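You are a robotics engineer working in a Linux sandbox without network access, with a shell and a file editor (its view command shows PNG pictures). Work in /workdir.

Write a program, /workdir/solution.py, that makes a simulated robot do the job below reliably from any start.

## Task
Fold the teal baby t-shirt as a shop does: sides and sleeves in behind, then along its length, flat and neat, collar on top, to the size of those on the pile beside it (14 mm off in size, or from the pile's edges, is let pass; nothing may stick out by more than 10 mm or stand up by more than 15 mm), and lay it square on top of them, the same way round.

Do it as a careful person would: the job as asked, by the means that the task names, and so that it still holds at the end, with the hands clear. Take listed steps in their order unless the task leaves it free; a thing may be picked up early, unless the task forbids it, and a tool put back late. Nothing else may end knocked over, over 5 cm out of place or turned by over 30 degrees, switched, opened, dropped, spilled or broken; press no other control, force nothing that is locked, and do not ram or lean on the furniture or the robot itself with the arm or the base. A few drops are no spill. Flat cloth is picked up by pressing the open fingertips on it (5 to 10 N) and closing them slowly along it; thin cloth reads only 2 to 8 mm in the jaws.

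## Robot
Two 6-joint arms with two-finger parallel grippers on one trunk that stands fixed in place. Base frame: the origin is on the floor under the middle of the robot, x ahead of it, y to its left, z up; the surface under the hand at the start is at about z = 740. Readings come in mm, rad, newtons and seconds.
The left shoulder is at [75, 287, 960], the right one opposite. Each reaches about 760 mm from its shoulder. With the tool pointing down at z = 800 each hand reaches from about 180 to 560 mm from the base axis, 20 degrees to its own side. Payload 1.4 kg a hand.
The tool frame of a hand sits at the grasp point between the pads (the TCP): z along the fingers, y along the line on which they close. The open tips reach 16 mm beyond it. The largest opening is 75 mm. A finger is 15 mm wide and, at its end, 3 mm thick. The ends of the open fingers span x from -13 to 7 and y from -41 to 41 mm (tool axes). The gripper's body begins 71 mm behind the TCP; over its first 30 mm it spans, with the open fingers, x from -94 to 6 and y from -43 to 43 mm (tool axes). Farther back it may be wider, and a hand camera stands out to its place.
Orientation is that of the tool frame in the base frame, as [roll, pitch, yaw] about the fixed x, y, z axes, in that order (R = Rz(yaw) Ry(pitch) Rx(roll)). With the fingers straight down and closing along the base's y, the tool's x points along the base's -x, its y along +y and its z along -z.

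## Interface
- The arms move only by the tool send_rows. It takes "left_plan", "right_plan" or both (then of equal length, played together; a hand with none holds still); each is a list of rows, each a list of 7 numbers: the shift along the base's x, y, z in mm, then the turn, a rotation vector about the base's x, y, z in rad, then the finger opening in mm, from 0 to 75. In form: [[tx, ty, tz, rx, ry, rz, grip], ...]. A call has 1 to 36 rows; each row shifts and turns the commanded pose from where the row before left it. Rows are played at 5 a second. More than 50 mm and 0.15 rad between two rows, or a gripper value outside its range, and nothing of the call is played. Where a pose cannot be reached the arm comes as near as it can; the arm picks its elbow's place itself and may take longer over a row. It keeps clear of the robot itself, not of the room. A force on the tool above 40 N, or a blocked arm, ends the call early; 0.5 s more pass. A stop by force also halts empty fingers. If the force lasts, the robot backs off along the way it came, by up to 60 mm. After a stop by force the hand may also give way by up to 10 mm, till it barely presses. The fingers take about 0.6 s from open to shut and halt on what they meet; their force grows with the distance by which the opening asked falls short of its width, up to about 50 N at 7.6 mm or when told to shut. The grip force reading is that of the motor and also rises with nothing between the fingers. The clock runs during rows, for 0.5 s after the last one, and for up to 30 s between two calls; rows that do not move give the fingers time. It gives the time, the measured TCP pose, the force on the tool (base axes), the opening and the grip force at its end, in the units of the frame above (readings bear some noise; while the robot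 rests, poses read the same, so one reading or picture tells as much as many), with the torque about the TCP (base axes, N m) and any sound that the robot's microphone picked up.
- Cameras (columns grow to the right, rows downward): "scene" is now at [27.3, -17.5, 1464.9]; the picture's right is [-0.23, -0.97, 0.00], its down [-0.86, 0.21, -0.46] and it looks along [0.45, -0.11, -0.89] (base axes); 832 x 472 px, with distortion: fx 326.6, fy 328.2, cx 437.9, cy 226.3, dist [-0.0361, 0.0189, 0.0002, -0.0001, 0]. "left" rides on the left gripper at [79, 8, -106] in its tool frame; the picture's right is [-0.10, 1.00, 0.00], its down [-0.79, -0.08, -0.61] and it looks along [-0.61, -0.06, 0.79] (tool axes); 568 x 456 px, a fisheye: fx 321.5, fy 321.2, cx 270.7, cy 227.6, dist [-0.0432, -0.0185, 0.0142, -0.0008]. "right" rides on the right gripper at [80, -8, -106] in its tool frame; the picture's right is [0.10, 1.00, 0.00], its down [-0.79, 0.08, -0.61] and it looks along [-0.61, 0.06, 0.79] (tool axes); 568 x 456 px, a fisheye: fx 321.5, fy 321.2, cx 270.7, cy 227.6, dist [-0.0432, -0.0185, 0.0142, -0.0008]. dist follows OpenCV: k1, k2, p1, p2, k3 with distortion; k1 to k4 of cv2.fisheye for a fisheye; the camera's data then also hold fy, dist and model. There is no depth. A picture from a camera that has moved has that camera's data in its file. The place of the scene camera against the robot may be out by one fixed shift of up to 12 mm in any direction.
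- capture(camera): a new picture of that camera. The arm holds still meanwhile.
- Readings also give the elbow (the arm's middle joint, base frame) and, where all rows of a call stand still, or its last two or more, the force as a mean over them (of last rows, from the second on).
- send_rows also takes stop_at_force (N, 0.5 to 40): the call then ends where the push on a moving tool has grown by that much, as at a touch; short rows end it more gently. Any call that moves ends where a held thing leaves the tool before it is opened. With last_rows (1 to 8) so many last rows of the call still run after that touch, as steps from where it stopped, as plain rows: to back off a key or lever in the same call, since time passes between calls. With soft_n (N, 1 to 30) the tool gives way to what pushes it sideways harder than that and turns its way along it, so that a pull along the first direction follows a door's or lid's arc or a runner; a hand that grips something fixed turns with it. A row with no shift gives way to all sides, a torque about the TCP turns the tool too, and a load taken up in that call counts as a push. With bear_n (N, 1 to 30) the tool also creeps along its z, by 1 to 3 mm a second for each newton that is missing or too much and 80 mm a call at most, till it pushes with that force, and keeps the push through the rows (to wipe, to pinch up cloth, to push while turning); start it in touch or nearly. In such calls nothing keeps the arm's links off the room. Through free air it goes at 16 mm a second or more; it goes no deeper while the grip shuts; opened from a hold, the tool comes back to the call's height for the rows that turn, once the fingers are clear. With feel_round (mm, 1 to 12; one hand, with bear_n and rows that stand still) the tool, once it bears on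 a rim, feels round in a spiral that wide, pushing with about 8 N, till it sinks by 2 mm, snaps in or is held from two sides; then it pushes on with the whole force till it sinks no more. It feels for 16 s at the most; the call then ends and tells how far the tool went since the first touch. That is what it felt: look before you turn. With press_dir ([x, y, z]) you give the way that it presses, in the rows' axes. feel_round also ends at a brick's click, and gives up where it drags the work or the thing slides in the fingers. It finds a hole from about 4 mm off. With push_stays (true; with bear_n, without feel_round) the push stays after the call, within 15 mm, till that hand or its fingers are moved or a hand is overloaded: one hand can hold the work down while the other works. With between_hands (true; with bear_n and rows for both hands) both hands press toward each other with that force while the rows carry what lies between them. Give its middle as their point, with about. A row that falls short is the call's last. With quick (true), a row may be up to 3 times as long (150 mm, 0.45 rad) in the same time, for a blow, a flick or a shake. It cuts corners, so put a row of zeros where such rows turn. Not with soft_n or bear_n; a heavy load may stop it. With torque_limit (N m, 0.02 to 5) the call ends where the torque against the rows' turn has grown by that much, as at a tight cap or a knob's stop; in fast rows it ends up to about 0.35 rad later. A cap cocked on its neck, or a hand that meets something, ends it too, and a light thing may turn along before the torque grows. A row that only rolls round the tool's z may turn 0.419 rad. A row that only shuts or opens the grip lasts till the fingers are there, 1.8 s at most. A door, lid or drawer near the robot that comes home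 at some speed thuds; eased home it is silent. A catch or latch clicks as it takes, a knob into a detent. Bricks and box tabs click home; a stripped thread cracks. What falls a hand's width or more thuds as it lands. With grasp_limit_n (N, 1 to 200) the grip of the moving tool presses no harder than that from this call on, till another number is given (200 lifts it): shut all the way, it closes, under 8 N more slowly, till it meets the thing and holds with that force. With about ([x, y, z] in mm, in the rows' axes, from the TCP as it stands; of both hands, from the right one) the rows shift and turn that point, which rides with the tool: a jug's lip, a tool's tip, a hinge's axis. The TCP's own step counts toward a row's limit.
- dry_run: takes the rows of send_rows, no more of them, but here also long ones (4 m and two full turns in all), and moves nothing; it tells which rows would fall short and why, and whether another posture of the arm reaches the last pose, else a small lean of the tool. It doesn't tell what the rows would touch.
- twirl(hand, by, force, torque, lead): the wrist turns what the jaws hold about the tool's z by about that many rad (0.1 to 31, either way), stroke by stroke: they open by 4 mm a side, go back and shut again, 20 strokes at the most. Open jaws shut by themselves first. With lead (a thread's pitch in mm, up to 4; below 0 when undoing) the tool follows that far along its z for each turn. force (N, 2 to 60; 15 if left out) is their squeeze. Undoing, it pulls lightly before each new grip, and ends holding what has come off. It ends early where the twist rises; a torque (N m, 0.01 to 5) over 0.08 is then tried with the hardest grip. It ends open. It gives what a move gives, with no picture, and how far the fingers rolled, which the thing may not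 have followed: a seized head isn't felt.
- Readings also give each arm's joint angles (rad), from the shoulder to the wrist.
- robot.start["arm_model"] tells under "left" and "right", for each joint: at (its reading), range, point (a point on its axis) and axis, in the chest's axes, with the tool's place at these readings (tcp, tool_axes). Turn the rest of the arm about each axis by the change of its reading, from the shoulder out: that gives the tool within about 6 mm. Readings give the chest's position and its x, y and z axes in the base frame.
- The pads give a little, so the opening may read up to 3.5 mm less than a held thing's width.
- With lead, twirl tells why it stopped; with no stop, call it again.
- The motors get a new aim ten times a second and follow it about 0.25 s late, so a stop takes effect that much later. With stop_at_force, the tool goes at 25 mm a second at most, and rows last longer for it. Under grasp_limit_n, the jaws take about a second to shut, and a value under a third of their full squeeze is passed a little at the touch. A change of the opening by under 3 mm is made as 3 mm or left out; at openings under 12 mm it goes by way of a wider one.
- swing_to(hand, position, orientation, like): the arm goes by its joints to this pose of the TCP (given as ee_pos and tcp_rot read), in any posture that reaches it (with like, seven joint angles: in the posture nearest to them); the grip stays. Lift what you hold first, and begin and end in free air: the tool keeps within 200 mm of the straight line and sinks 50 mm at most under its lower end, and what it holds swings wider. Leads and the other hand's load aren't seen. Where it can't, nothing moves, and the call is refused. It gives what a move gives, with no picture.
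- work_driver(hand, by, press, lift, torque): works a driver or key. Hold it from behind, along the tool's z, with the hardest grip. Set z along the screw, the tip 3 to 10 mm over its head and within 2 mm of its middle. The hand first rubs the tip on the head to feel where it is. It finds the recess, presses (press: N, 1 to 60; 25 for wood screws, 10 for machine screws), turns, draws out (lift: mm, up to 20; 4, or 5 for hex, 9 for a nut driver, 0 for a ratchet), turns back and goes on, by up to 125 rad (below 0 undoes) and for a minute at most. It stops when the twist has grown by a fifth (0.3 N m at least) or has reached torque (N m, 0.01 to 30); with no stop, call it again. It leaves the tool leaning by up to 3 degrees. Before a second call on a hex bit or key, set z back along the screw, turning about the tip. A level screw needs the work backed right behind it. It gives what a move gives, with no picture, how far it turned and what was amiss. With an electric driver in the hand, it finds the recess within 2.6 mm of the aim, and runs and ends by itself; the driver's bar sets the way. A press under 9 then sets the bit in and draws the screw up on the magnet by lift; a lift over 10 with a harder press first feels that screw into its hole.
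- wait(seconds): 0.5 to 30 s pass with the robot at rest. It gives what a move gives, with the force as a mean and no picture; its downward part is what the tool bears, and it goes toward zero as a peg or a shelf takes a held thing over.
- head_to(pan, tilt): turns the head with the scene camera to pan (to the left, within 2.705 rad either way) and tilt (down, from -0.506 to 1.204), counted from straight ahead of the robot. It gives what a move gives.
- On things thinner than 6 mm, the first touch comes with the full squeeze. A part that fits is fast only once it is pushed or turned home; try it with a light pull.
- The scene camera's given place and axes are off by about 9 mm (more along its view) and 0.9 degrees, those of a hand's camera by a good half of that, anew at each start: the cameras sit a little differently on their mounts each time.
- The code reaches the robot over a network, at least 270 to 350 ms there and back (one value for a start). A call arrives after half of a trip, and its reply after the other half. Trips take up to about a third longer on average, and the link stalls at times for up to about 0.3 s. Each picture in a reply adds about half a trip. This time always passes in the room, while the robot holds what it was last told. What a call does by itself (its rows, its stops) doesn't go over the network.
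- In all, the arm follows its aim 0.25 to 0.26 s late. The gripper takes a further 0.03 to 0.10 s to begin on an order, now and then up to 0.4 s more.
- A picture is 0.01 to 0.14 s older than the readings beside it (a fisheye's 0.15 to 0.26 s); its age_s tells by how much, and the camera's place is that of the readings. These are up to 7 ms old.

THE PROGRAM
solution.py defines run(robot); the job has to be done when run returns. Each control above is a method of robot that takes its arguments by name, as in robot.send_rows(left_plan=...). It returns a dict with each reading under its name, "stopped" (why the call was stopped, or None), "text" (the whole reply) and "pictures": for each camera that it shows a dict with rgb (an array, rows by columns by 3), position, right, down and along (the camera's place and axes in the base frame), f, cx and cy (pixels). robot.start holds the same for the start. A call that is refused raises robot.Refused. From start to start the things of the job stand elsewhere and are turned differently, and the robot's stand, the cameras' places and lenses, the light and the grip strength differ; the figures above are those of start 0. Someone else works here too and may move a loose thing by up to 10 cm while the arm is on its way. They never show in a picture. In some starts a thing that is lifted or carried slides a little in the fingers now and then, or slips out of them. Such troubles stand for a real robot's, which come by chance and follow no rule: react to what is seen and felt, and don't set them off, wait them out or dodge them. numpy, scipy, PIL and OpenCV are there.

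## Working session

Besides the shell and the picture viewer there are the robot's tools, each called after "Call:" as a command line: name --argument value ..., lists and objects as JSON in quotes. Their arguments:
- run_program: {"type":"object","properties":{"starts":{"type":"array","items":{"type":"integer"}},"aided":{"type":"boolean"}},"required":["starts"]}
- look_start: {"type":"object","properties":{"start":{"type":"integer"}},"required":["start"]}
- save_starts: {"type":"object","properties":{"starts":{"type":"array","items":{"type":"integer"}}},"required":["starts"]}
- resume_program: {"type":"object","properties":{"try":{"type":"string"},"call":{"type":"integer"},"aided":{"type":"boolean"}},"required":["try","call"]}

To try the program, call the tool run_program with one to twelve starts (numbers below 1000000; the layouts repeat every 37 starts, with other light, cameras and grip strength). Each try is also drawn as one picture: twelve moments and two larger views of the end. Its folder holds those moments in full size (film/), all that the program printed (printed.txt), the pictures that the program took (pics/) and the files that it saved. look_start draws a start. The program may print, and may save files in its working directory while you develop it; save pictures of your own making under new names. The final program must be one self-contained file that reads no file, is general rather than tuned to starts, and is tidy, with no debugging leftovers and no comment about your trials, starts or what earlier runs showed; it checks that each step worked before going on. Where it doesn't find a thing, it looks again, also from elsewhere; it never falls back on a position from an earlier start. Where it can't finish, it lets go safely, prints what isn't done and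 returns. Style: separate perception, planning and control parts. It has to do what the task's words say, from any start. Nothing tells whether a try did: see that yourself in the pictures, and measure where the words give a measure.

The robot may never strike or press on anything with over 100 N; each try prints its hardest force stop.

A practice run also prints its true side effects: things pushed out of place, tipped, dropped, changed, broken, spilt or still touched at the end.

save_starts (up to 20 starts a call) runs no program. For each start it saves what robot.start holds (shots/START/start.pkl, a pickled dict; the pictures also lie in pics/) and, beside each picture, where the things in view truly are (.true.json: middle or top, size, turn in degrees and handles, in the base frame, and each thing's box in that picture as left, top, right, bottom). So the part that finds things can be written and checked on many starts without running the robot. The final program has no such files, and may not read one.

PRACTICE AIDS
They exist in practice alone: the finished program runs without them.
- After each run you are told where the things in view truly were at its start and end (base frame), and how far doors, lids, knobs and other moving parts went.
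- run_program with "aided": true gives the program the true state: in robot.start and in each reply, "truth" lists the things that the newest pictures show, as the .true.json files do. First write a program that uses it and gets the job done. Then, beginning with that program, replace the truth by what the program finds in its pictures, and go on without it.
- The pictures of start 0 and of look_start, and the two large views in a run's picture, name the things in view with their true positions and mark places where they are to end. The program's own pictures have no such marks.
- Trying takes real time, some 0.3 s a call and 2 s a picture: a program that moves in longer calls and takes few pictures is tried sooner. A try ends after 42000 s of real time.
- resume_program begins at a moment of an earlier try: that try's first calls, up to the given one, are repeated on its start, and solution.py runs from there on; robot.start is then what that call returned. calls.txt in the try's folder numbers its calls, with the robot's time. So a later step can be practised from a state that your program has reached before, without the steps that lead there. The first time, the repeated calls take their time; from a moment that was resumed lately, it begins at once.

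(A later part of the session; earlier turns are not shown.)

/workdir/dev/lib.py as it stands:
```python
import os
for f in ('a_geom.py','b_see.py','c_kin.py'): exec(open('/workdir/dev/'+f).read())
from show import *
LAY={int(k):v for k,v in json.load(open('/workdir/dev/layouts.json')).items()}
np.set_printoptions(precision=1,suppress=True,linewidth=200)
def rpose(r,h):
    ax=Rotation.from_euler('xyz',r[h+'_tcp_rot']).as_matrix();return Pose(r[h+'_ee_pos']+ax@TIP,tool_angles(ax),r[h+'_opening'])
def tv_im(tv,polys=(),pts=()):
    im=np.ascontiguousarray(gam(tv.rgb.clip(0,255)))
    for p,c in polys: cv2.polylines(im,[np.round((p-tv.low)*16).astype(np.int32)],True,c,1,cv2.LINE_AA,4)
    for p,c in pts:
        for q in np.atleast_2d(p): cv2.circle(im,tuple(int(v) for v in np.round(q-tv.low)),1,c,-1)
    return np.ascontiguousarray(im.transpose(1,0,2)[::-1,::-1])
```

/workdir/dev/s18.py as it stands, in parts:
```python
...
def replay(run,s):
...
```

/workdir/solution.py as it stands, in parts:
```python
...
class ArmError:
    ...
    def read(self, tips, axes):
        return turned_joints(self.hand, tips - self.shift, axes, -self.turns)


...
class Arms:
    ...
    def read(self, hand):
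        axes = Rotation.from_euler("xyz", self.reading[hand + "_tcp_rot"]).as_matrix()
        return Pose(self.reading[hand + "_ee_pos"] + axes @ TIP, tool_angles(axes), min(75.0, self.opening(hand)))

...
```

View /workdir/dev/m.png

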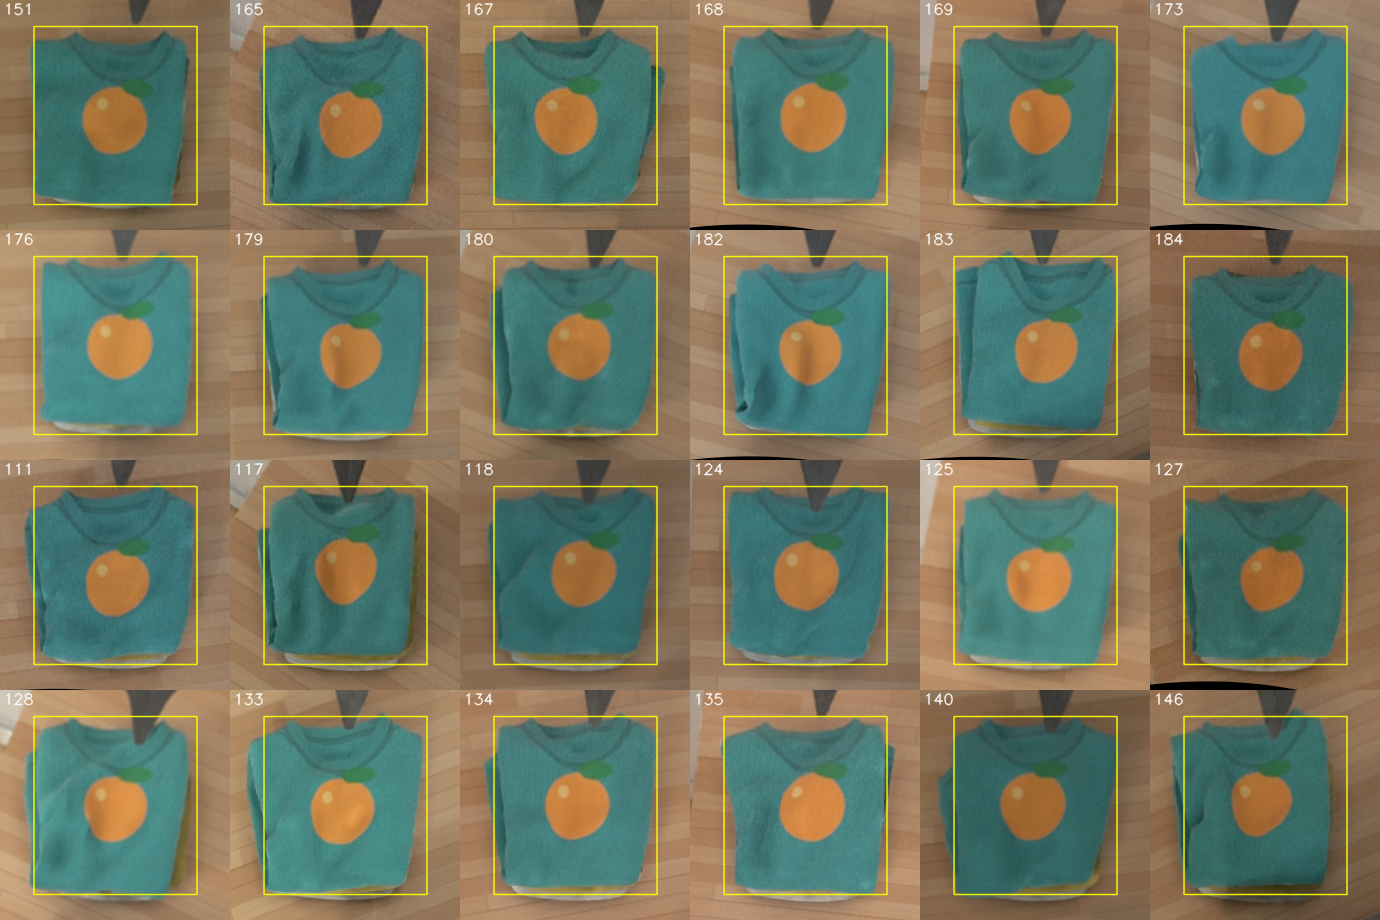

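```bash
cd /workdir; for r in 030 031 032 033 034 035 036 037; do echo -n "$r: "; for d in runs/${r}_*/; do [ -f $d/log.txt ] && echo -n "$(basename $d | cut -c5-) $(grep -o '^ *t[0-9.]* w[0-9]*' $d/log.txt | tail -1 | tr -s ' ');"; done; echo; done; ls runs | cut -c1-3 | uniq -c | tr '\n' ' '; cd dev; diff old11/d_plan.py old12/d_plan.py; diff old12/d_plan.py d_plan.py | head -60
```

```text
030: start0  t303.7 w7436;start11  t340.4 w9082;start14  t339.3 w8561;start16  t353.4 w9265;start24  t243.6 w5802;start26  t321.1 w8439;start30  t354.2 w8568;start33  t328.6 w8365;start35  t338.5 w8613;start5  t318.6 w7994;start8  t313.7 w8576;start9  t325.9 w7850;
031: start0  t246.0 w3970;start11  t281.0 w4535;start14  t240.7 w4010;start16  t262.1 w4585;start2  t276.8 w4444;start24  t274.9 w4738;start27  t274.0 w4829;start30  t247.0 w4213;start33  t260.6 w4341;start35  t269.6 w4278;start5  t283.9 w4797;start9  t286.5 w4809;
032: start0  t261.6 w4239;start11  t304.7 w4843;start14  t281.7 w4550;start16  t270.5 w4190;start2  t302.8 w4734;start24  t283.5 w4609;start27  t255.8 w3254;start30  t356.2 w5585;start35  t292.8 w4592;start5  t303.0 w4910;start8  t275.3 w4549;start9  t394.8 w5261;
033: start0  t334.1 w5659;start1  t286.5 w4548;start11  t295.9 w4850;start14  t261.6 w4241;start16  t266.6 w4460;start2  t308.9 w4796;start24  t263.2 w4546;start27  t153.4 w1353;start30  t313.6 w4866;start5  t239.6 w3863;start8  t253.4 w3999;start9  t303.6 w4858;
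034: start2  t277.8 w5059;start27  t293.4 w5158;start30  t287.6 w5059;start38  t292.6 w4961;start41  t264.3 w4718;start42  t256.2 w4762;start46  t303.8 w5242;start47  t277.0 w4854;start48  t304.6 w5111;start53  t252.9 w4581;start63  t260.3 w4752;start72  t273.8 w4979;
035: start109  t312.6 w5161;start43  t373.6 w5600;start49  t298.6 w4903;start52  t290.1 w4811;start54  t297.7 w4781;start55  t322.2 w4979;start59  t328.2 w5110;start60  t306.3 w4933;start75  t320.2 w5113;start83  t325.1 w5164;start85  t330.3 w5171;start90  t322.6 w5229;
036: start111  t283.8 w5195;start117  t279.4 w5144;start118  t273.3 w4832;start124  t246.1 w4424;start125  t258.1 w4759;start127  t290.8 w5142;start128  t262.4 w4914;start133  t307.9 w5329;start134  t248.0 w4709;start135  t300.8 w5304;start140  t413.1 w6702;start146  t284.6 w4933;
037: start151  t298.8 w6585;start165  t271.8 w6287;start167  t282.1 w6224;start168  t261.5 w5948;start169  t249.9 w6217;start173  t259.3 w6193;start176  t304.2 w6548;start179  t279.9 w6249;start180  t268.0 w6145;start182  t272.6 w6221;start183  t279.6 w6457;start184  t260.2 w6277;
      1 004       2 005       4 006       8 007      12 008      12 009      12 010      12 011      12 012       8 013       1 014       1 015       1 016       1 017       1 018       1 019      12 020       1 021       1 022       1 023       1 024       1 025       1 026      12 027      10 028      12 029      12 030      12 031      12 032      12 033      12 034      12 035      12 036      12 037      12 038 10c10
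< HEM_GOAL = np.array([324.0, 3.5])  # where the hem comes to lie, from where it was
---
> HEM_GOAL = np.array([324.0, 8.0])  # where the hem is laid: a little to the left, for the roll shifts it back
11a12
> TOLERANCE = 14.0  # in size, and from the pile's edges
14c15
< LANDING = 6.5  # along the pile, where the roll is aimed
---
> LANDING = 4.0  # along the pile, where the roll is aimed
16c17
< HELD_GOAL = Frame((7, -2), -2 * DEG)  # how the shirt is to lie on the pile while held: it settles from there
---
> HELD_GOAL = Frame((4.5, -3), -2 * DEG)  # how the shirt is to lie on the pile while held: it settles from there
28c29
< SINGLE, HEM = Cloth(18, 9, 1.5, 1.0, 6), Cloth(21, 12, 1.5, 2.2, 6)
---
> SINGLE, HEM = Cloth(18, 9, 1.5, 1.0, 6), Cloth(21, 12, 1.5, 1.3, 6)
76,77c77,78
<         self.spot += 3 * self.inward[:2]
<         self.opening = min(self.opening + 4, 75)
---
>         self.spot += 5 * self.inward[:2]
>         self.opening = min(self.opening + 5, 75)
196c197,198
<     half, hanging = PILE_SIZE[1] / 2, PILE_SIZE[1] + 1.5 - scoop.depth
---
>     half = PILE_SIZE[1] / 2
>     hanging = half + np.ptp(shape[abs(shape[:, 0] - BALANCE) < 30, 1]) / 2 + 4 - scoop.depth
220a223,229
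> 
> 
> def overview_move(start, pile):
>     """To where the hand's camera looks down on the pile: for a distant one, from farther back."""
>     back = max(np.linalg.norm(pile.origin - SHOULDER["left"][:2]) - 440, 0)
>     goal = Pose(at_height(pile.world([-25 - back, 0]), 225), [pile.angle, back / 400, 0], 0)
>     return Move(start, goal, free_goal=(0.1, 0.2, 0.05), roam=45.0)
9,10c9,11
< END_HOLD = 15.0  # in from the sides, where the hands hold an end of the shirt
< HEM_GOAL = np.array([324.0, 8.0])  # where the hem is laid: a little to the left, for the roll shifts it back
---
> HEM_HOLD = 15.0  # in from the sides, where the hands hold the hem
> HEM_GOAL = 324.0  # along the shirt, where the hem is laid
> HEM_LEFT = 11.0  # how far to the left of the other half the hem is to lie, for the roll shifts it back
15,16c16,17
< LANDING = 4.0  # along the pile, where the roll is aimed
< LEANING_ON = 7.0  # degrees by which the hand leans on in the roll, against the drag of the shirt's thick end
---
> LANDING = 5.0  # along the pile, where the roll is aimed
> LEANING_ON = 10.0  # degrees by which the hand leans on in the roll, against the drag of the shirt's thick end
59,61c60
<         while self.opening < min((cloth.bite + 28) / np.cos(self.tilt), 70) and any(
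<                 cv2.pointPolygonTest(outline.astype(np.float32), self.spot + beside * heading(self.yaw) - (
<                     self.opening + 1.5) * np.cos(self.tilt) * self.inward[:2], True) > -cloth.gap for beside in (-6, 0, 6)):
---
>         while self.opening < min((cloth.bite + 28) / np.cos(self.tilt), 70) and not self.spans_rim(outline):
63a63,68
>     def spans_rim(self, outline):
>         """Whether the outer fingertip comes down clear of the cloth, over all its width."""
>         outer = self.spot - (self.opening + 1.5) * np.cos(self.tilt) * self.inward[:2]
>         return all(cv2.pointPolygonTest(outline.astype(np.float32), outer + beside * heading(self.yaw), True)
>                    <= -self.cloth.gap for beside in (-6, 0, 6))
> 
134,135c139,140
< def end_angles(hand, frame, tilt):
<     """A hand at an end of the shirt closes along it and leans in from its own side. tilt: the nearer finger lower."""
---
> def hem_angles(hand, frame, tilt):
>     """A hand at the hem closes along the shirt and leans in from its own side. tilt: the nearer finger lower."""
140c145
<     """Where the hands hold the corners of a shape's nearer end."""
---
>     """Where the hands hold the corners of the hem."""
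143c148
<         across = np.median(k * v[(abs(u.min() + 45 - u) < 15) & (k * v > 30)]) - END_HOLD
---
>         across = np.median(k * v[(abs(u.min() + 45 - u) < 15) & (k * v > 30)]) - HEM_HOLD
149c154
<     poses = {h: Pose(at_height(frame.world(uv), 0), end_angles(h, frame, 4), 0) for h, uv in holds.items()}
---
>     poses = {h: Pose(at_height(frame.world(uv), 0), hem_angles(h, frame, 4), 0) for h, uv in holds.items()}
153,156c158,165
< def end_lifts(frame, held, tops):
<     """The held end goes up to where the hands point down."""
<     return {h: Move(pose, Pose(tops[h], end_angles(h, frame, 0), 0), free_goal=(0.15, 0.2, 0.3),
<                     way=[pose.tip, pose.tip + 25 * UP, tops[h]]) for h, pose in held.items()}
---
> def hem_lifts(frame, held, holds, back):
>     """The held hem goes up, and so far back toward the robot."""
>     moves = {}
>     for hand, uv in holds.items():
>         start, top = held[hand], at_height(frame.world(uv + [-back, 2 * SIDE[hand]]), 124)
>         moves[hand] = Move(start, Pose(top, hem_angles(hand, frame, 0), 0), free_goal=(0.15, 0.2, 0.3),
>                            way=[start.tip, start.tip + 25 * UP, top])
>     return moves
159,165c168,175
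< def end_lays(frame, held, goals, run, height, tilt):
```

```bash
cd /workdir; ls runs | tail -3; diff solution.py dev/old13/solution.py && echo same
```

```text
038_start231
038_start232
038_start233
same
```

```bash
cd /workdir/dev; export OMP_NUM_THREADS=1; sed -i 's/^LANDING = 5.0/LANDING = 4.0/; s/^LEANING_ON = 10.0/LEANING_ON = 7.0/; s/^HEM_LEFT = 11.0/HEM_LEFT = 12.0/' d_plan.py; python3 clean.py; diff ../solution.py old13/solution.py; python3 -c "import ast;ast.parse(open('/workdir/solution.py').read());print('parses')"; grep -c "DBG\|# DEV" ../solution.py; mkdir -p old14; cp ?_*.py ../solution.py old14/
```

```text
once only: []
1429 lines
774c774
< HEM_LEFT = 12.0  # how far to the left of the other half the hem is to lie, for the roll shifts it back
---
> HEM_LEFT = 11.0  # how far to the left of the other half the hem is to lie, for the roll shifts it back
779,780c779,780
< LANDING = 4.0  # along the pile, where the roll is aimed
< LEANING_ON = 7.0  # degrees by which the hand leans on in the roll, against the drag of the shirt's thick end
---
> LANDING = 5.0  # along the pile, where the roll is aimed
> LEANING_ON = 10.0  # degrees by which the hand leans on in the roll, against the drag of the shirt's thick end
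parses
0
```

Call:
run_program --starts '[234,235,236,237,238,239,240,241,242,243]'

```text
start 234: the program ran to its end; ended at 255 s after 120 calls; force stops 0; side effects: none; picture: runs/040_start234/film.png
truly, at the start (base frame, mm): teal baby t-shirt middle [466.0, 46.0, 742.0], its own corners (two of the hem, then the upper outer ends) [[294.0, -102.0, 742.0], [274.0, 167.0, 745.0], [537.0, 261.0, 743.0], [569.0, -156.0, 743.0]], the middle of its top edge [626.0, 58.0, 742.0], 100% lying open; folded yellow baby t-shirt middle [349.0, 367.0, 770.0], turned -68.0 degrees; folded white baby t-shirt middle [345.0, 374.0, 750.0], turned -70.0 degrees; larder left door middle [348.0, -425.0, 998.0], turned to 0.0 degrees (shut 0.0, open 98.0)
truly, at the end (base frame, mm): teal baby t-shirt middle [335.0, 375.0, 791.0], its own corners (two of the hem, then the upper outer ends) [[403.0, 422.0, 787.0], [418.0, 356.0, 790.0], [335.0, 425.0, 794.0], [377.0, 357.0, 788.0]], the middle of its top edge [423.0, 387.0, 782.0], 27% lying open; folded yellow baby t-shirt middle [349.0, 367.0, 770.0], turned -68.0 degrees; folded white baby t-shirt middle [345.0, 374.0, 750.0], turned -70.0 degrees; larder left door middle [348.0, -425.0, 998.0], turned to 0.0 degrees (shut 0.0, open 98.0)
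truly, parts that move: larder left door turns from 0 (shut) to 98 (open) degrees: 0 at the start, 0 to 0 on the way, 0 at the end
The shirt measures 178 by 166 mm and is within 4 mm of the pile's edges.
The shirt is folded and lies on the pile.

start 235: the program ran to its end; ended at 249 s after 118 calls; force stops 0; side effects: none; picture: runs/040_start235/film.png
truly, at the start (base frame, mm): teal baby t-shirt middle [462.0, -11.0, 742.0], its own corners (two of the hem, then the upper outer ends) [[267.0, -126.0, 742.0], [294.0, 142.0, 745.0], [570.0, 189.0, 743.0], [528.0, -227.0, 743.0]], the middle of its top edge [622.0, -27.0, 742.0], 100% lying open; folded yellow baby t-shirt middle [383.0, 371.0, 770.0], turned -88.0 degrees; folded white baby t-shirt middle [379.0, 374.0, 750.0], turned -91.0 degrees; larder left door middle [348.0, -475.0, 998.0], turned to 0.0 degrees (shut 0.0, open 98.0)
truly, at the end (base frame, mm): teal baby t-shirt middle [375.0, 380.0, 791.0], its own corners (two of the hem, then the upper outer ends) [[450.0, 407.0, 791.0], [452.0, 340.0, 790.0], [402.0, 413.0, 794.0], [405.0, 341.0, 789.0]], the middle of its top edge [463.0, 375.0, 784.0], 28% lying open; folded yellow baby t-shirt middle [383.0, 371.0, 770.0], turned -88.0 degrees; folded white baby t-shirt middle [379.0, 374.0, 750.0], turned -91.0 degrees; larder left door middle [348.0, -475.0, 998.0], turned to 0.0 degrees (shut 0.0, open 98.0)
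truly, parts that move: larder left door turns from 0 (shut) to 98 (open) degrees: 0 at the start, 0 to 0 on the way, 0 at the end
The shirt measures 173 by 168 mm and is within 5 mm of the pile's edges.
The shirt is folded and lies on the pile.

start 236: the program ran to its end; ended at 260 s after 118 calls; force stops 0; side effects: none; picture: runs/040_start236/film.png
truly, at the start (base frame, mm): teal baby t-shirt middle [460.0, -58.0, 742.0], its own corners (two of the hem, then the upper outer ends) [[295.0, -214.0, 742.0], [263.0, 54.0, 745.0], [521.0, 160.0, 743.0], [572.0, -255.0, 743.0]], the middle of its top edge [619.0, -38.0, 742.0], 100% lying open; folded yellow baby t-shirt middle [468.0, 322.0, 770.0], turned -79.0 degrees; folded white baby t-shirt middle [465.0, 330.0, 750.0], turned -81.0 degrees; larder left door middle [398.0, -525.0, 998.0], turned to 0.0 degrees (shut 0.0, open 98.0)
truly, at the end (base frame, mm): teal baby t-shirt middle [456.0, 316.0, 792.0], its own corners (two of the hem, then the upper outer ends) [[521.0, 357.0, 785.0], [539.0, 291.0, 788.0], [479.0, 346.0, 794.0], [492.0, 279.0, 789.0]], the middle of its top edge [539.0, 334.0, 782.0], 27% lying open; folded yellow baby t-shirt middle [468.0, 322.0, 770.0], turned -79.0 degrees; folded white baby t-shirt middle [465.0, 330.0, 750.0], turned -81.0 degrees; larder left door middle [398.0, -525.0, 998.0], turned to 0.0 degrees (shut 0.0, open 98.0)
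truly, parts that move: larder left door turns from 0 (shut) to 98 (open) degrees: 0 at the start, 0 to 0 on the way, 0 at the end
The shirt measures 175 by 168 mm and is within 10 mm of the pile's edges.
The shirt is folded and lies on the pile.

start 237: the program ran to its end; ended at 257 s after 115 calls; force stops 0; side effects: none; picture: runs/040_start237/film.png
truly, at the start (base frame, mm): teal baby t-shirt middle [456.0, -61.0, 742.0], its own corners (two of the hem, then the upper outer ends) [[265.0, -184.0, 742.0], [283.0, 85.0, 745.0], [557.0, 141.0, 743.0], [529.0, -276.0, 743.0]], the middle of its top edge [616.0, -72.0, 742.0], 100% lying open; folded yellow baby t-shirt middle [485.0, 287.0, 770.0], turned -83.0 degrees; folded white baby t-shirt middle [483.0, 293.0, 750.0], turned -86.0 degrees; larder left door middle [398.0, -525.0, 998.0], turned to 0.0 degrees (shut 0.0, open 98.0)
truly, at the end (base frame, mm): teal baby t-shirt middle [475.0, 281.0, 792.0], its own corners (two of the hem, then the upper outer ends) [[545.0, 314.0, 787.0], [554.0, 265.0, 790.0], [499.0, 325.0, 799.0], [502.0, 239.0, 789.0]], the middle of its top edge [562.0, 285.0, 783.0], 28% lying open; folded yellow baby t-shirt middle [485.0, 287.0, 770.0], turned -83.0 degrees; folded white baby t-shirt middle [483.0, 293.0, 750.0], turned -86.0 degrees; larder left door middle [398.0, -525.0, 998.0], turned to 0.0 degrees (shut 0.0, open 98.0)
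truly, parts that move: larder left door turns from 0 (shut) to 98 (open) degrees: 0 at the start, 0 to 0 on the way, 0 at the end
The shirt measures 179 by 165 mm and is within 8 mm of the pile's edges.
The shirt is folded and lies on the pile.

start 238: the program ran to its end; ended at 263 s after 119 calls; force stops 0; side effects: none; picture: runs/040_start238/film.png
truly, at the start (base frame, mm): teal baby t-shirt middle [465.0, 84.0, 742.0], its own corners (two of the hem, then the upper outer ends) [[291.0, -61.0, 742.0], [275.0, 208.0, 745.0], [540.0, 298.0, 743.0], [565.0, -120.0, 743.0]], the middle of its top edge [625.0, 94.0, 742.0], 100% lying open; larder left door middle [398.0, -375.0, 998.0], turned to 0.0 degrees (shut 0.0, open 98.0); folded yellow baby t-shirt middle [492.0, 455.0, 770.0], turned -109.0 degrees; folded white baby t-shirt middle [489.0, 453.0, 750.0], turned -112.0 degrees
truly, at the end (base frame, mm): teal baby t-shirt middle [483.0, 454.0, 792.0], its own corners (two of the hem, then the upper outer ends) [[548.0, 458.0, 782.0], [545.0, 399.0, 792.0], [516.0, 486.0, 798.0], [500.0, 414.0, 790.0]], the middle of its top edge [564.0, 423.0, 785.0], 27% lying open; larder left door middle [398.0, -375.0, 998.0], turned to 0.0 degrees (shut 0.0, open 98.0); folded yellow baby t-shirt middle [492.0, 456.0, 770.0], turned -109.0 degrees; folded white baby t-shirt middle [489.0, 453.0, 750.0], turned -112.0 degrees
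truly, parts that move: larder left door turns from 0 (shut) to 98 (open) degrees: 0 at the start, 0 to 0 on the way, 0 at the end
The shirt measures 185 by 167 mm and is within 16 mm of the pile's edges.
Not done: matching the pile's size and edges (it lies on the pile, but more than 14 mm off).

start 239: the program ran to its end; ended at 276 s after 123 calls; force stops 0; side effects: none; picture: runs/040_start239/film.png
truly, at the start (base frame, mm): teal baby t-shirt middle [420.0, -4.0, 742.0], its own corners (two of the hem, then the upper outer ends) [[224.0, -119.0, 742.0], [253.0, 149.0, 745.0], [529.0, 194.0, 743.0], [484.0, -222.0, 743.0]], the middle of its top edge [579.0, -22.0, 742.0], 100% lying open; folded yellow baby t-shirt middle [361.0, 353.0, 770.0], turned -66.0 degrees; folded white baby t-shirt middle [357.0, 360.0, 750.0], turned -68.0 degrees; larder left door middle [348.0, -475.0, 998.0], turned to 0.0 degrees (shut 0.0, open 98.0)
truly, at the end (base frame, mm): teal baby t-shirt middle [348.0, 353.0, 791.0], its own corners (two of the hem, then the upper outer ends) [[399.0, 412.0, 790.0], [435.0, 349.0, 789.0], [358.0, 392.0, 795.0], [389.0, 336.0, 789.0]], the middle of its top edge [435.0, 381.0, 783.0], 30% lying open; folded yellow baby t-shirt middle [361.0, 353.0, 770.0], turned -65.0 degrees; folded white baby t-shirt middle [357.0, 360.0, 750.0], turned -68.0 degrees; larder left door middle [348.0, -475.0, 998.0], turned to 0.0 degrees (shut 0.0, open 98.0)
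truly, parts that move: larder left door turns from 0 (shut) to 98 (open) degrees: 0 at the start, 0 to 0 on the way, 0 at the end
The shirt measures 177 by 175 mm and is within 10 mm of the pile's edges.
The shirt is folded and lies on the pile.

start 240: the program ran to its end; ended at 283 s after 124 calls; force stops 0; side effects: none; picture: runs/040_start240/film.png
truly, at the start (base frame, mm): teal baby t-shirt middle [423.0, 45.0, 742.0], its own corners (two of the hem, then the upper outer ends) [[258.0, -110.0, 742.0], [226.0, 157.0, 745.0], [485.0, 263.0, 743.0], [535.0, -152.0, 743.0]], the middle of its top edge [582.0, 65.0, 742.0], 100% lying open; larder left door middle [348.0, -425.0, 998.0], turned to 0.0 degrees (shut 0.0, open 98.0); folded yellow baby t-shirt middle [336.0, 426.0, 770.0], turned -97.0 degrees; folded white baby t-shirt middle [333.0, 424.0, 750.0], turned -99.0 degrees
truly, at the end (base frame, mm): teal baby t-shirt middle [326.0, 433.0, 790.0], its own corners (two of the hem, then the upper outer ends) [[405.0, 470.0, 793.0], [397.0, 386.0, 790.0], [363.0, 447.0, 792.0], [351.0, 401.0, 788.0]], the middle of its top edge [414.0, 416.0, 786.0], 31% lying open; folded yellow baby t-shirt middle [336.0, 426.0, 770.0], turned -97.0 degrees; folded white baby t-shirt middle [333.0, 424.0, 750.0], turned -99.0 degrees; larder left door middle [348.0, -425.0, 998.0], turned to 0.0 degrees (shut 0.0, open 98.0)
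truly, parts that move: larder left door turns from 0 (shut) to 98 (open) degrees: 0 at the start, 0 to 0 on the way, 0 at the end
The shirt measures 181 by 182 mm and is within 13 mm of the pile's edges.
Not done: matching the pile's size and edges (it lies on the pile, but more than 14 mm off).

start 241: the program ran to its end; ended at 273 s after 117 calls; force stops 0; side effects: none; picture: runs/040_start241/film.png
truly, at the start (base frame, mm): teal baby t-shirt middle [435.0, 55.0, 742.0], its own corners (two of the hem, then the upper outer ends) [[260.0, -89.0, 742.0], [246.0, 180.0, 745.0], [511.0, 269.0, 743.0], [533.0, -149.0, 743.0]], the middle of its top edge [595.0, 64.0, 742.0], 100% lying open; folded yellow baby t-shirt middle [332.0, 422.0, 770.0], turned -90.0 degrees; folded white baby t-shirt middle [329.0, 424.0, 750.0], turned -92.0 degrees; larder left door middle [348.0, -425.0, 998.0], turned to 0.0 degrees (shut 0.0, open 98.0)
truly, at the end (base frame, mm): teal baby t-shirt middle [323.0, 425.0, 791.0], its own corners (two of the hem, then the upper outer ends) [[393.0, 457.0, 790.0], [395.0, 382.0, 789.0], [352.0, 454.0, 795.0], [351.0, 390.0, 789.0]], the middle of its top edge [413.0, 425.0, 782.0], 29% lying open; folded yellow baby t-shirt middle [332.0, 422.0, 770.0], turned -90.0 degrees; folded white baby t-shirt middle [329.0, 424.0, 750.0], turned -92.0 degrees; larder left door middle [348.0, -425.0, 998.0], turned to 0.0 degrees (shut 0.0, open 98.0)
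truly, parts that move: larder left door turns from 0 (shut) to 98 (open) degrees: 0 at the start, 0 to 0 on the way, 0 at the end
The shirt measures 182 by 168 mm and is within 9 mm of the pile's edges.
The shirt is folded and lies on the pile.

start 242: the program ran to its end; ended at 256 s after 114 calls; force stops 0; side effects: none; picture: runs/040_start242/film.png
truly, at the start (base frame, mm): teal baby t-shirt middle [497.0, 29.0, 742.0], its own corners (two of the hem, then the upper outer ends) [[316.0, -107.0, 742.0], [313.0, 162.0, 745.0], [583.0, 239.0, 743.0], [586.0, -180.0, 743.0]], the middle of its top edge [657.0, 30.0, 742.0], 100% lying open; folded yellow baby t-shirt middle [435.0, 351.0, 770.0], turned -78.0 degrees; folded white baby t-shirt middle [432.0, 360.0, 750.0], turned -81.0 degrees; larder left door middle [448.0, -425.0, 998.0], turned to 0.0 degrees (shut 0.0, open 98.0)
truly, at the end (base frame, mm): teal baby t-shirt middle [427.0, 352.0, 792.0], its own corners (two of the hem, then the upper outer ends) [[492.0, 384.0, 792.0], [509.0, 326.0, 790.0], [429.0, 371.0, 792.0], [467.0, 325.0, 789.0]], the middle of its top edge [514.0, 357.0, 783.0], 28% lying open; folded yellow baby t-shirt middle [435.0, 351.0, 770.0], turned -78.0 degrees; folded white baby t-shirt middle [432.0, 360.0, 750.0], turned -81.0 degrees; larder left door middle [448.0, -425.0, 998.0], turned to 0.0 degrees (shut 0.0, open 98.0)
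truly, parts that move: larder left door turns from 0 (shut) to 98 (open) degrees: 0 at the start, 0 to 0 on the way, 0 at the end
The shirt measures 177 by 168 mm and is within 7 mm of the pile's edges.
The shirt is folded and lies on the pile.

start 243: the program ran to its end; ended at 271 s after 123 calls; force stops 0; side effects: none; picture: runs/040_start243/film.png
truly, at the start (base frame, mm): teal baby t-shirt middle [435.0, -53.0, 742.0], its own corners (two of the hem, then the upper outer ends) [[264.0, -201.0, 742.0], [243.0, 67.0, 745.0], [506.0, 162.0, 743.0], [538.0, -255.0, 743.0]], the middle of its top edge [595.0, -40.0, 742.0], 100% lying open; folded yellow baby t-shirt middle [354.0, 328.0, 770.0], turned -84.0 degrees; folded white baby t-shirt middle [352.0, 333.0, 750.0], turned -87.0 degrees; larder left door middle [348.0, -525.0, 998.0], turned to 0.0 degrees (shut 0.0, open 98.0)
truly, at the end (base frame, mm): teal baby t-shirt middle [346.0, 332.0, 792.0], its own corners (two of the hem, then the upper outer ends) [[422.0, 366.0, 788.0], [423.0, 303.0, 791.0], [366.0, 377.0, 797.0], [365.0, 296.0, 793.0]], the middle of its top edge [434.0, 338.0, 787.0], 26% lying open; folded yellow baby t-shirt middle [354.0, 328.0, 770.0], turned -84.0 degrees; folded white baby t-shirt middle [352.0, 333.0, 750.0], turned -87.0 degrees; larder left door middle [348.0, -525.0, 998.0], turned to 0.0 degrees (shut 0.0, open 98.0)
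truly, parts that move: larder left door turns from 0 (shut) to 98 (open) degrees: 0 at the start, 0 to 0 on the way, 0 at the end
The shirt measures 184 by 157 mm and is within 6 mm of the pile's edges.
The shirt is folded and lies on the pile.
```

```bash
cd /workdir; diff solution.py dev/old14/solution.py && echo same; ls runs | tail -11
```

```text
same
038_start233
040_start234
040_start235
040_start236
040_start237
040_start238
040_start239
040_start240
040_start241
040_start242
040_start243
```

Call:
save_starts --starts '[234,235,236,237,238,239,240,241,242,243]'

```text
shots/234: start.pkl, pics/000_scene.true.json, pics/000_right.true.json, pics/000_left.true.json
shots/235: start.pkl, pics/000_scene.true.json, pics/000_right.true.json, pics/000_left.true.json
shots/236: start.pkl, pics/000_scene.true.json, pics/000_right.true.json, pics/000_left.true.json
shots/237: start.pkl, pics/000_scene.true.json, pics/000_right.true.json, pics/000_left.true.json
shots/238: start.pkl, pics/000_scene.true.json, pics/000_right.true.json, pics/000_left.true.json
shots/239: start.pkl, pics/000_scene.true.json, pics/000_right.true.json, pics/000_left.true.json
shots/240: start.pkl, pics/000_scene.true.json, pics/000_right.true.json, pics/000_left.true.json
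shots/241: start.pkl, pics/000_scene.true.json, pics/000_right.true.json, pics/000_left.true.json
shots/242: start.pkl, pics/000_scene.true.json, pics/000_right.true.json, pics/000_left.true.json
shots/243: start.pkl, pics/000_scene.true.json, pics/000_right.true.json, pics/000_left.true.json
```

```bash
cd /workdir/dev; export OMP_NUM_THREADS=1; (timeout 70 python3 -c "
from s18 import *
for s in range(239,244): replay('040',s)" &); timeout 80 python3 s18.py 040 280 $(seq 234 243)
```

```text
234 26 [347. 369.] -67  low [-91. -80.] high [86. 85.] size [177. 165.] cam [-106.    2.] 1092
235 25 [384. 375.] -89  low [-84. -82.] high [87. 85.] size [170. 167.] cam [-105.    9.] 1092
236 26 [468. 324.] -78  low [-91. -90.] high [82. 75.] size [172. 165.] cam [-109.   13.] 1090
237 25 [486. 285.] -84  low [-90. -89.] high [88. 74.] size [177. 163.] cam [-114.   17.] 1081
238 24 [490. 456.] -110  low [-80. -80.] high [104.  86.] size [184. 166.] cam [-144.   10.] 1078
239 27 [358. 355.] -65  low [-89. -90.] high [86. 82.] size [175. 172.] cam [-101.   11.] 1088
240 27 [334. 426.] -97  low [-88. -87.] high [92. 94.] size [180. 180.] cam [-109.   10.] 1086
241 24 [331. 424.] -90  low [-84. -83.] high [95. 84.] size [179. 167.] cam [-99.   7.] 1083
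242 24 [434. 354.] -78  low [-87. -88.] high [89. 79.] size [176. 167.] cam [-107.   12.] 1098
243 26 [354. 329.] -84  low [-89. -76.] high [94. 81.] size [183. 157.] cam [-113.    9.] 1096
```

View /workdir/dev/m.png

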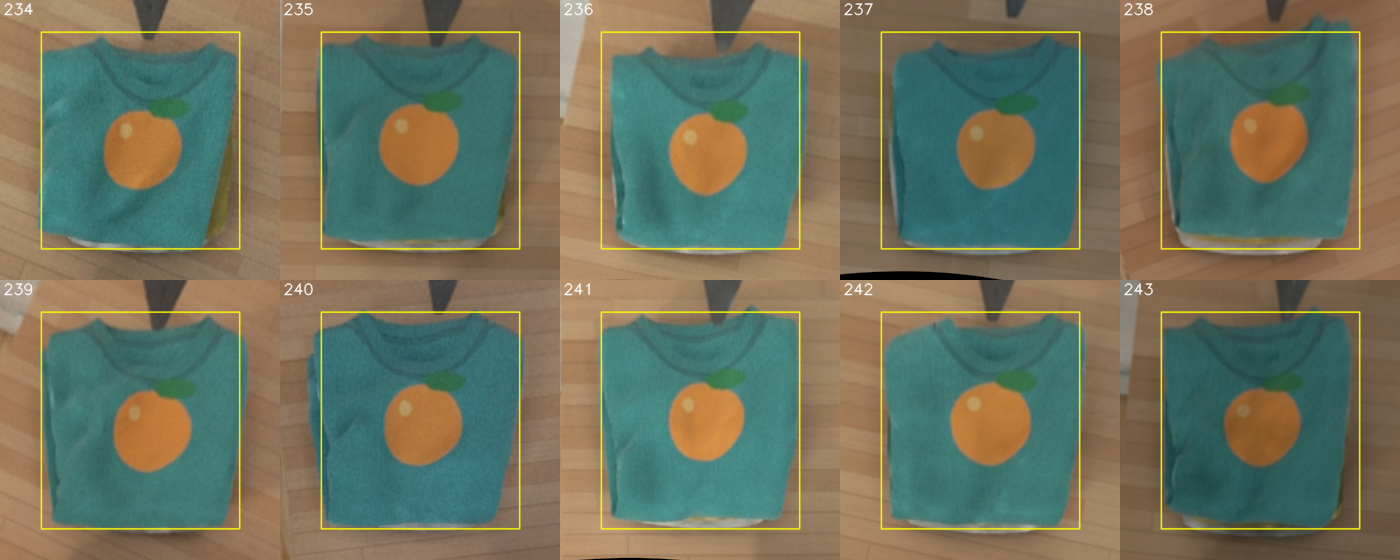

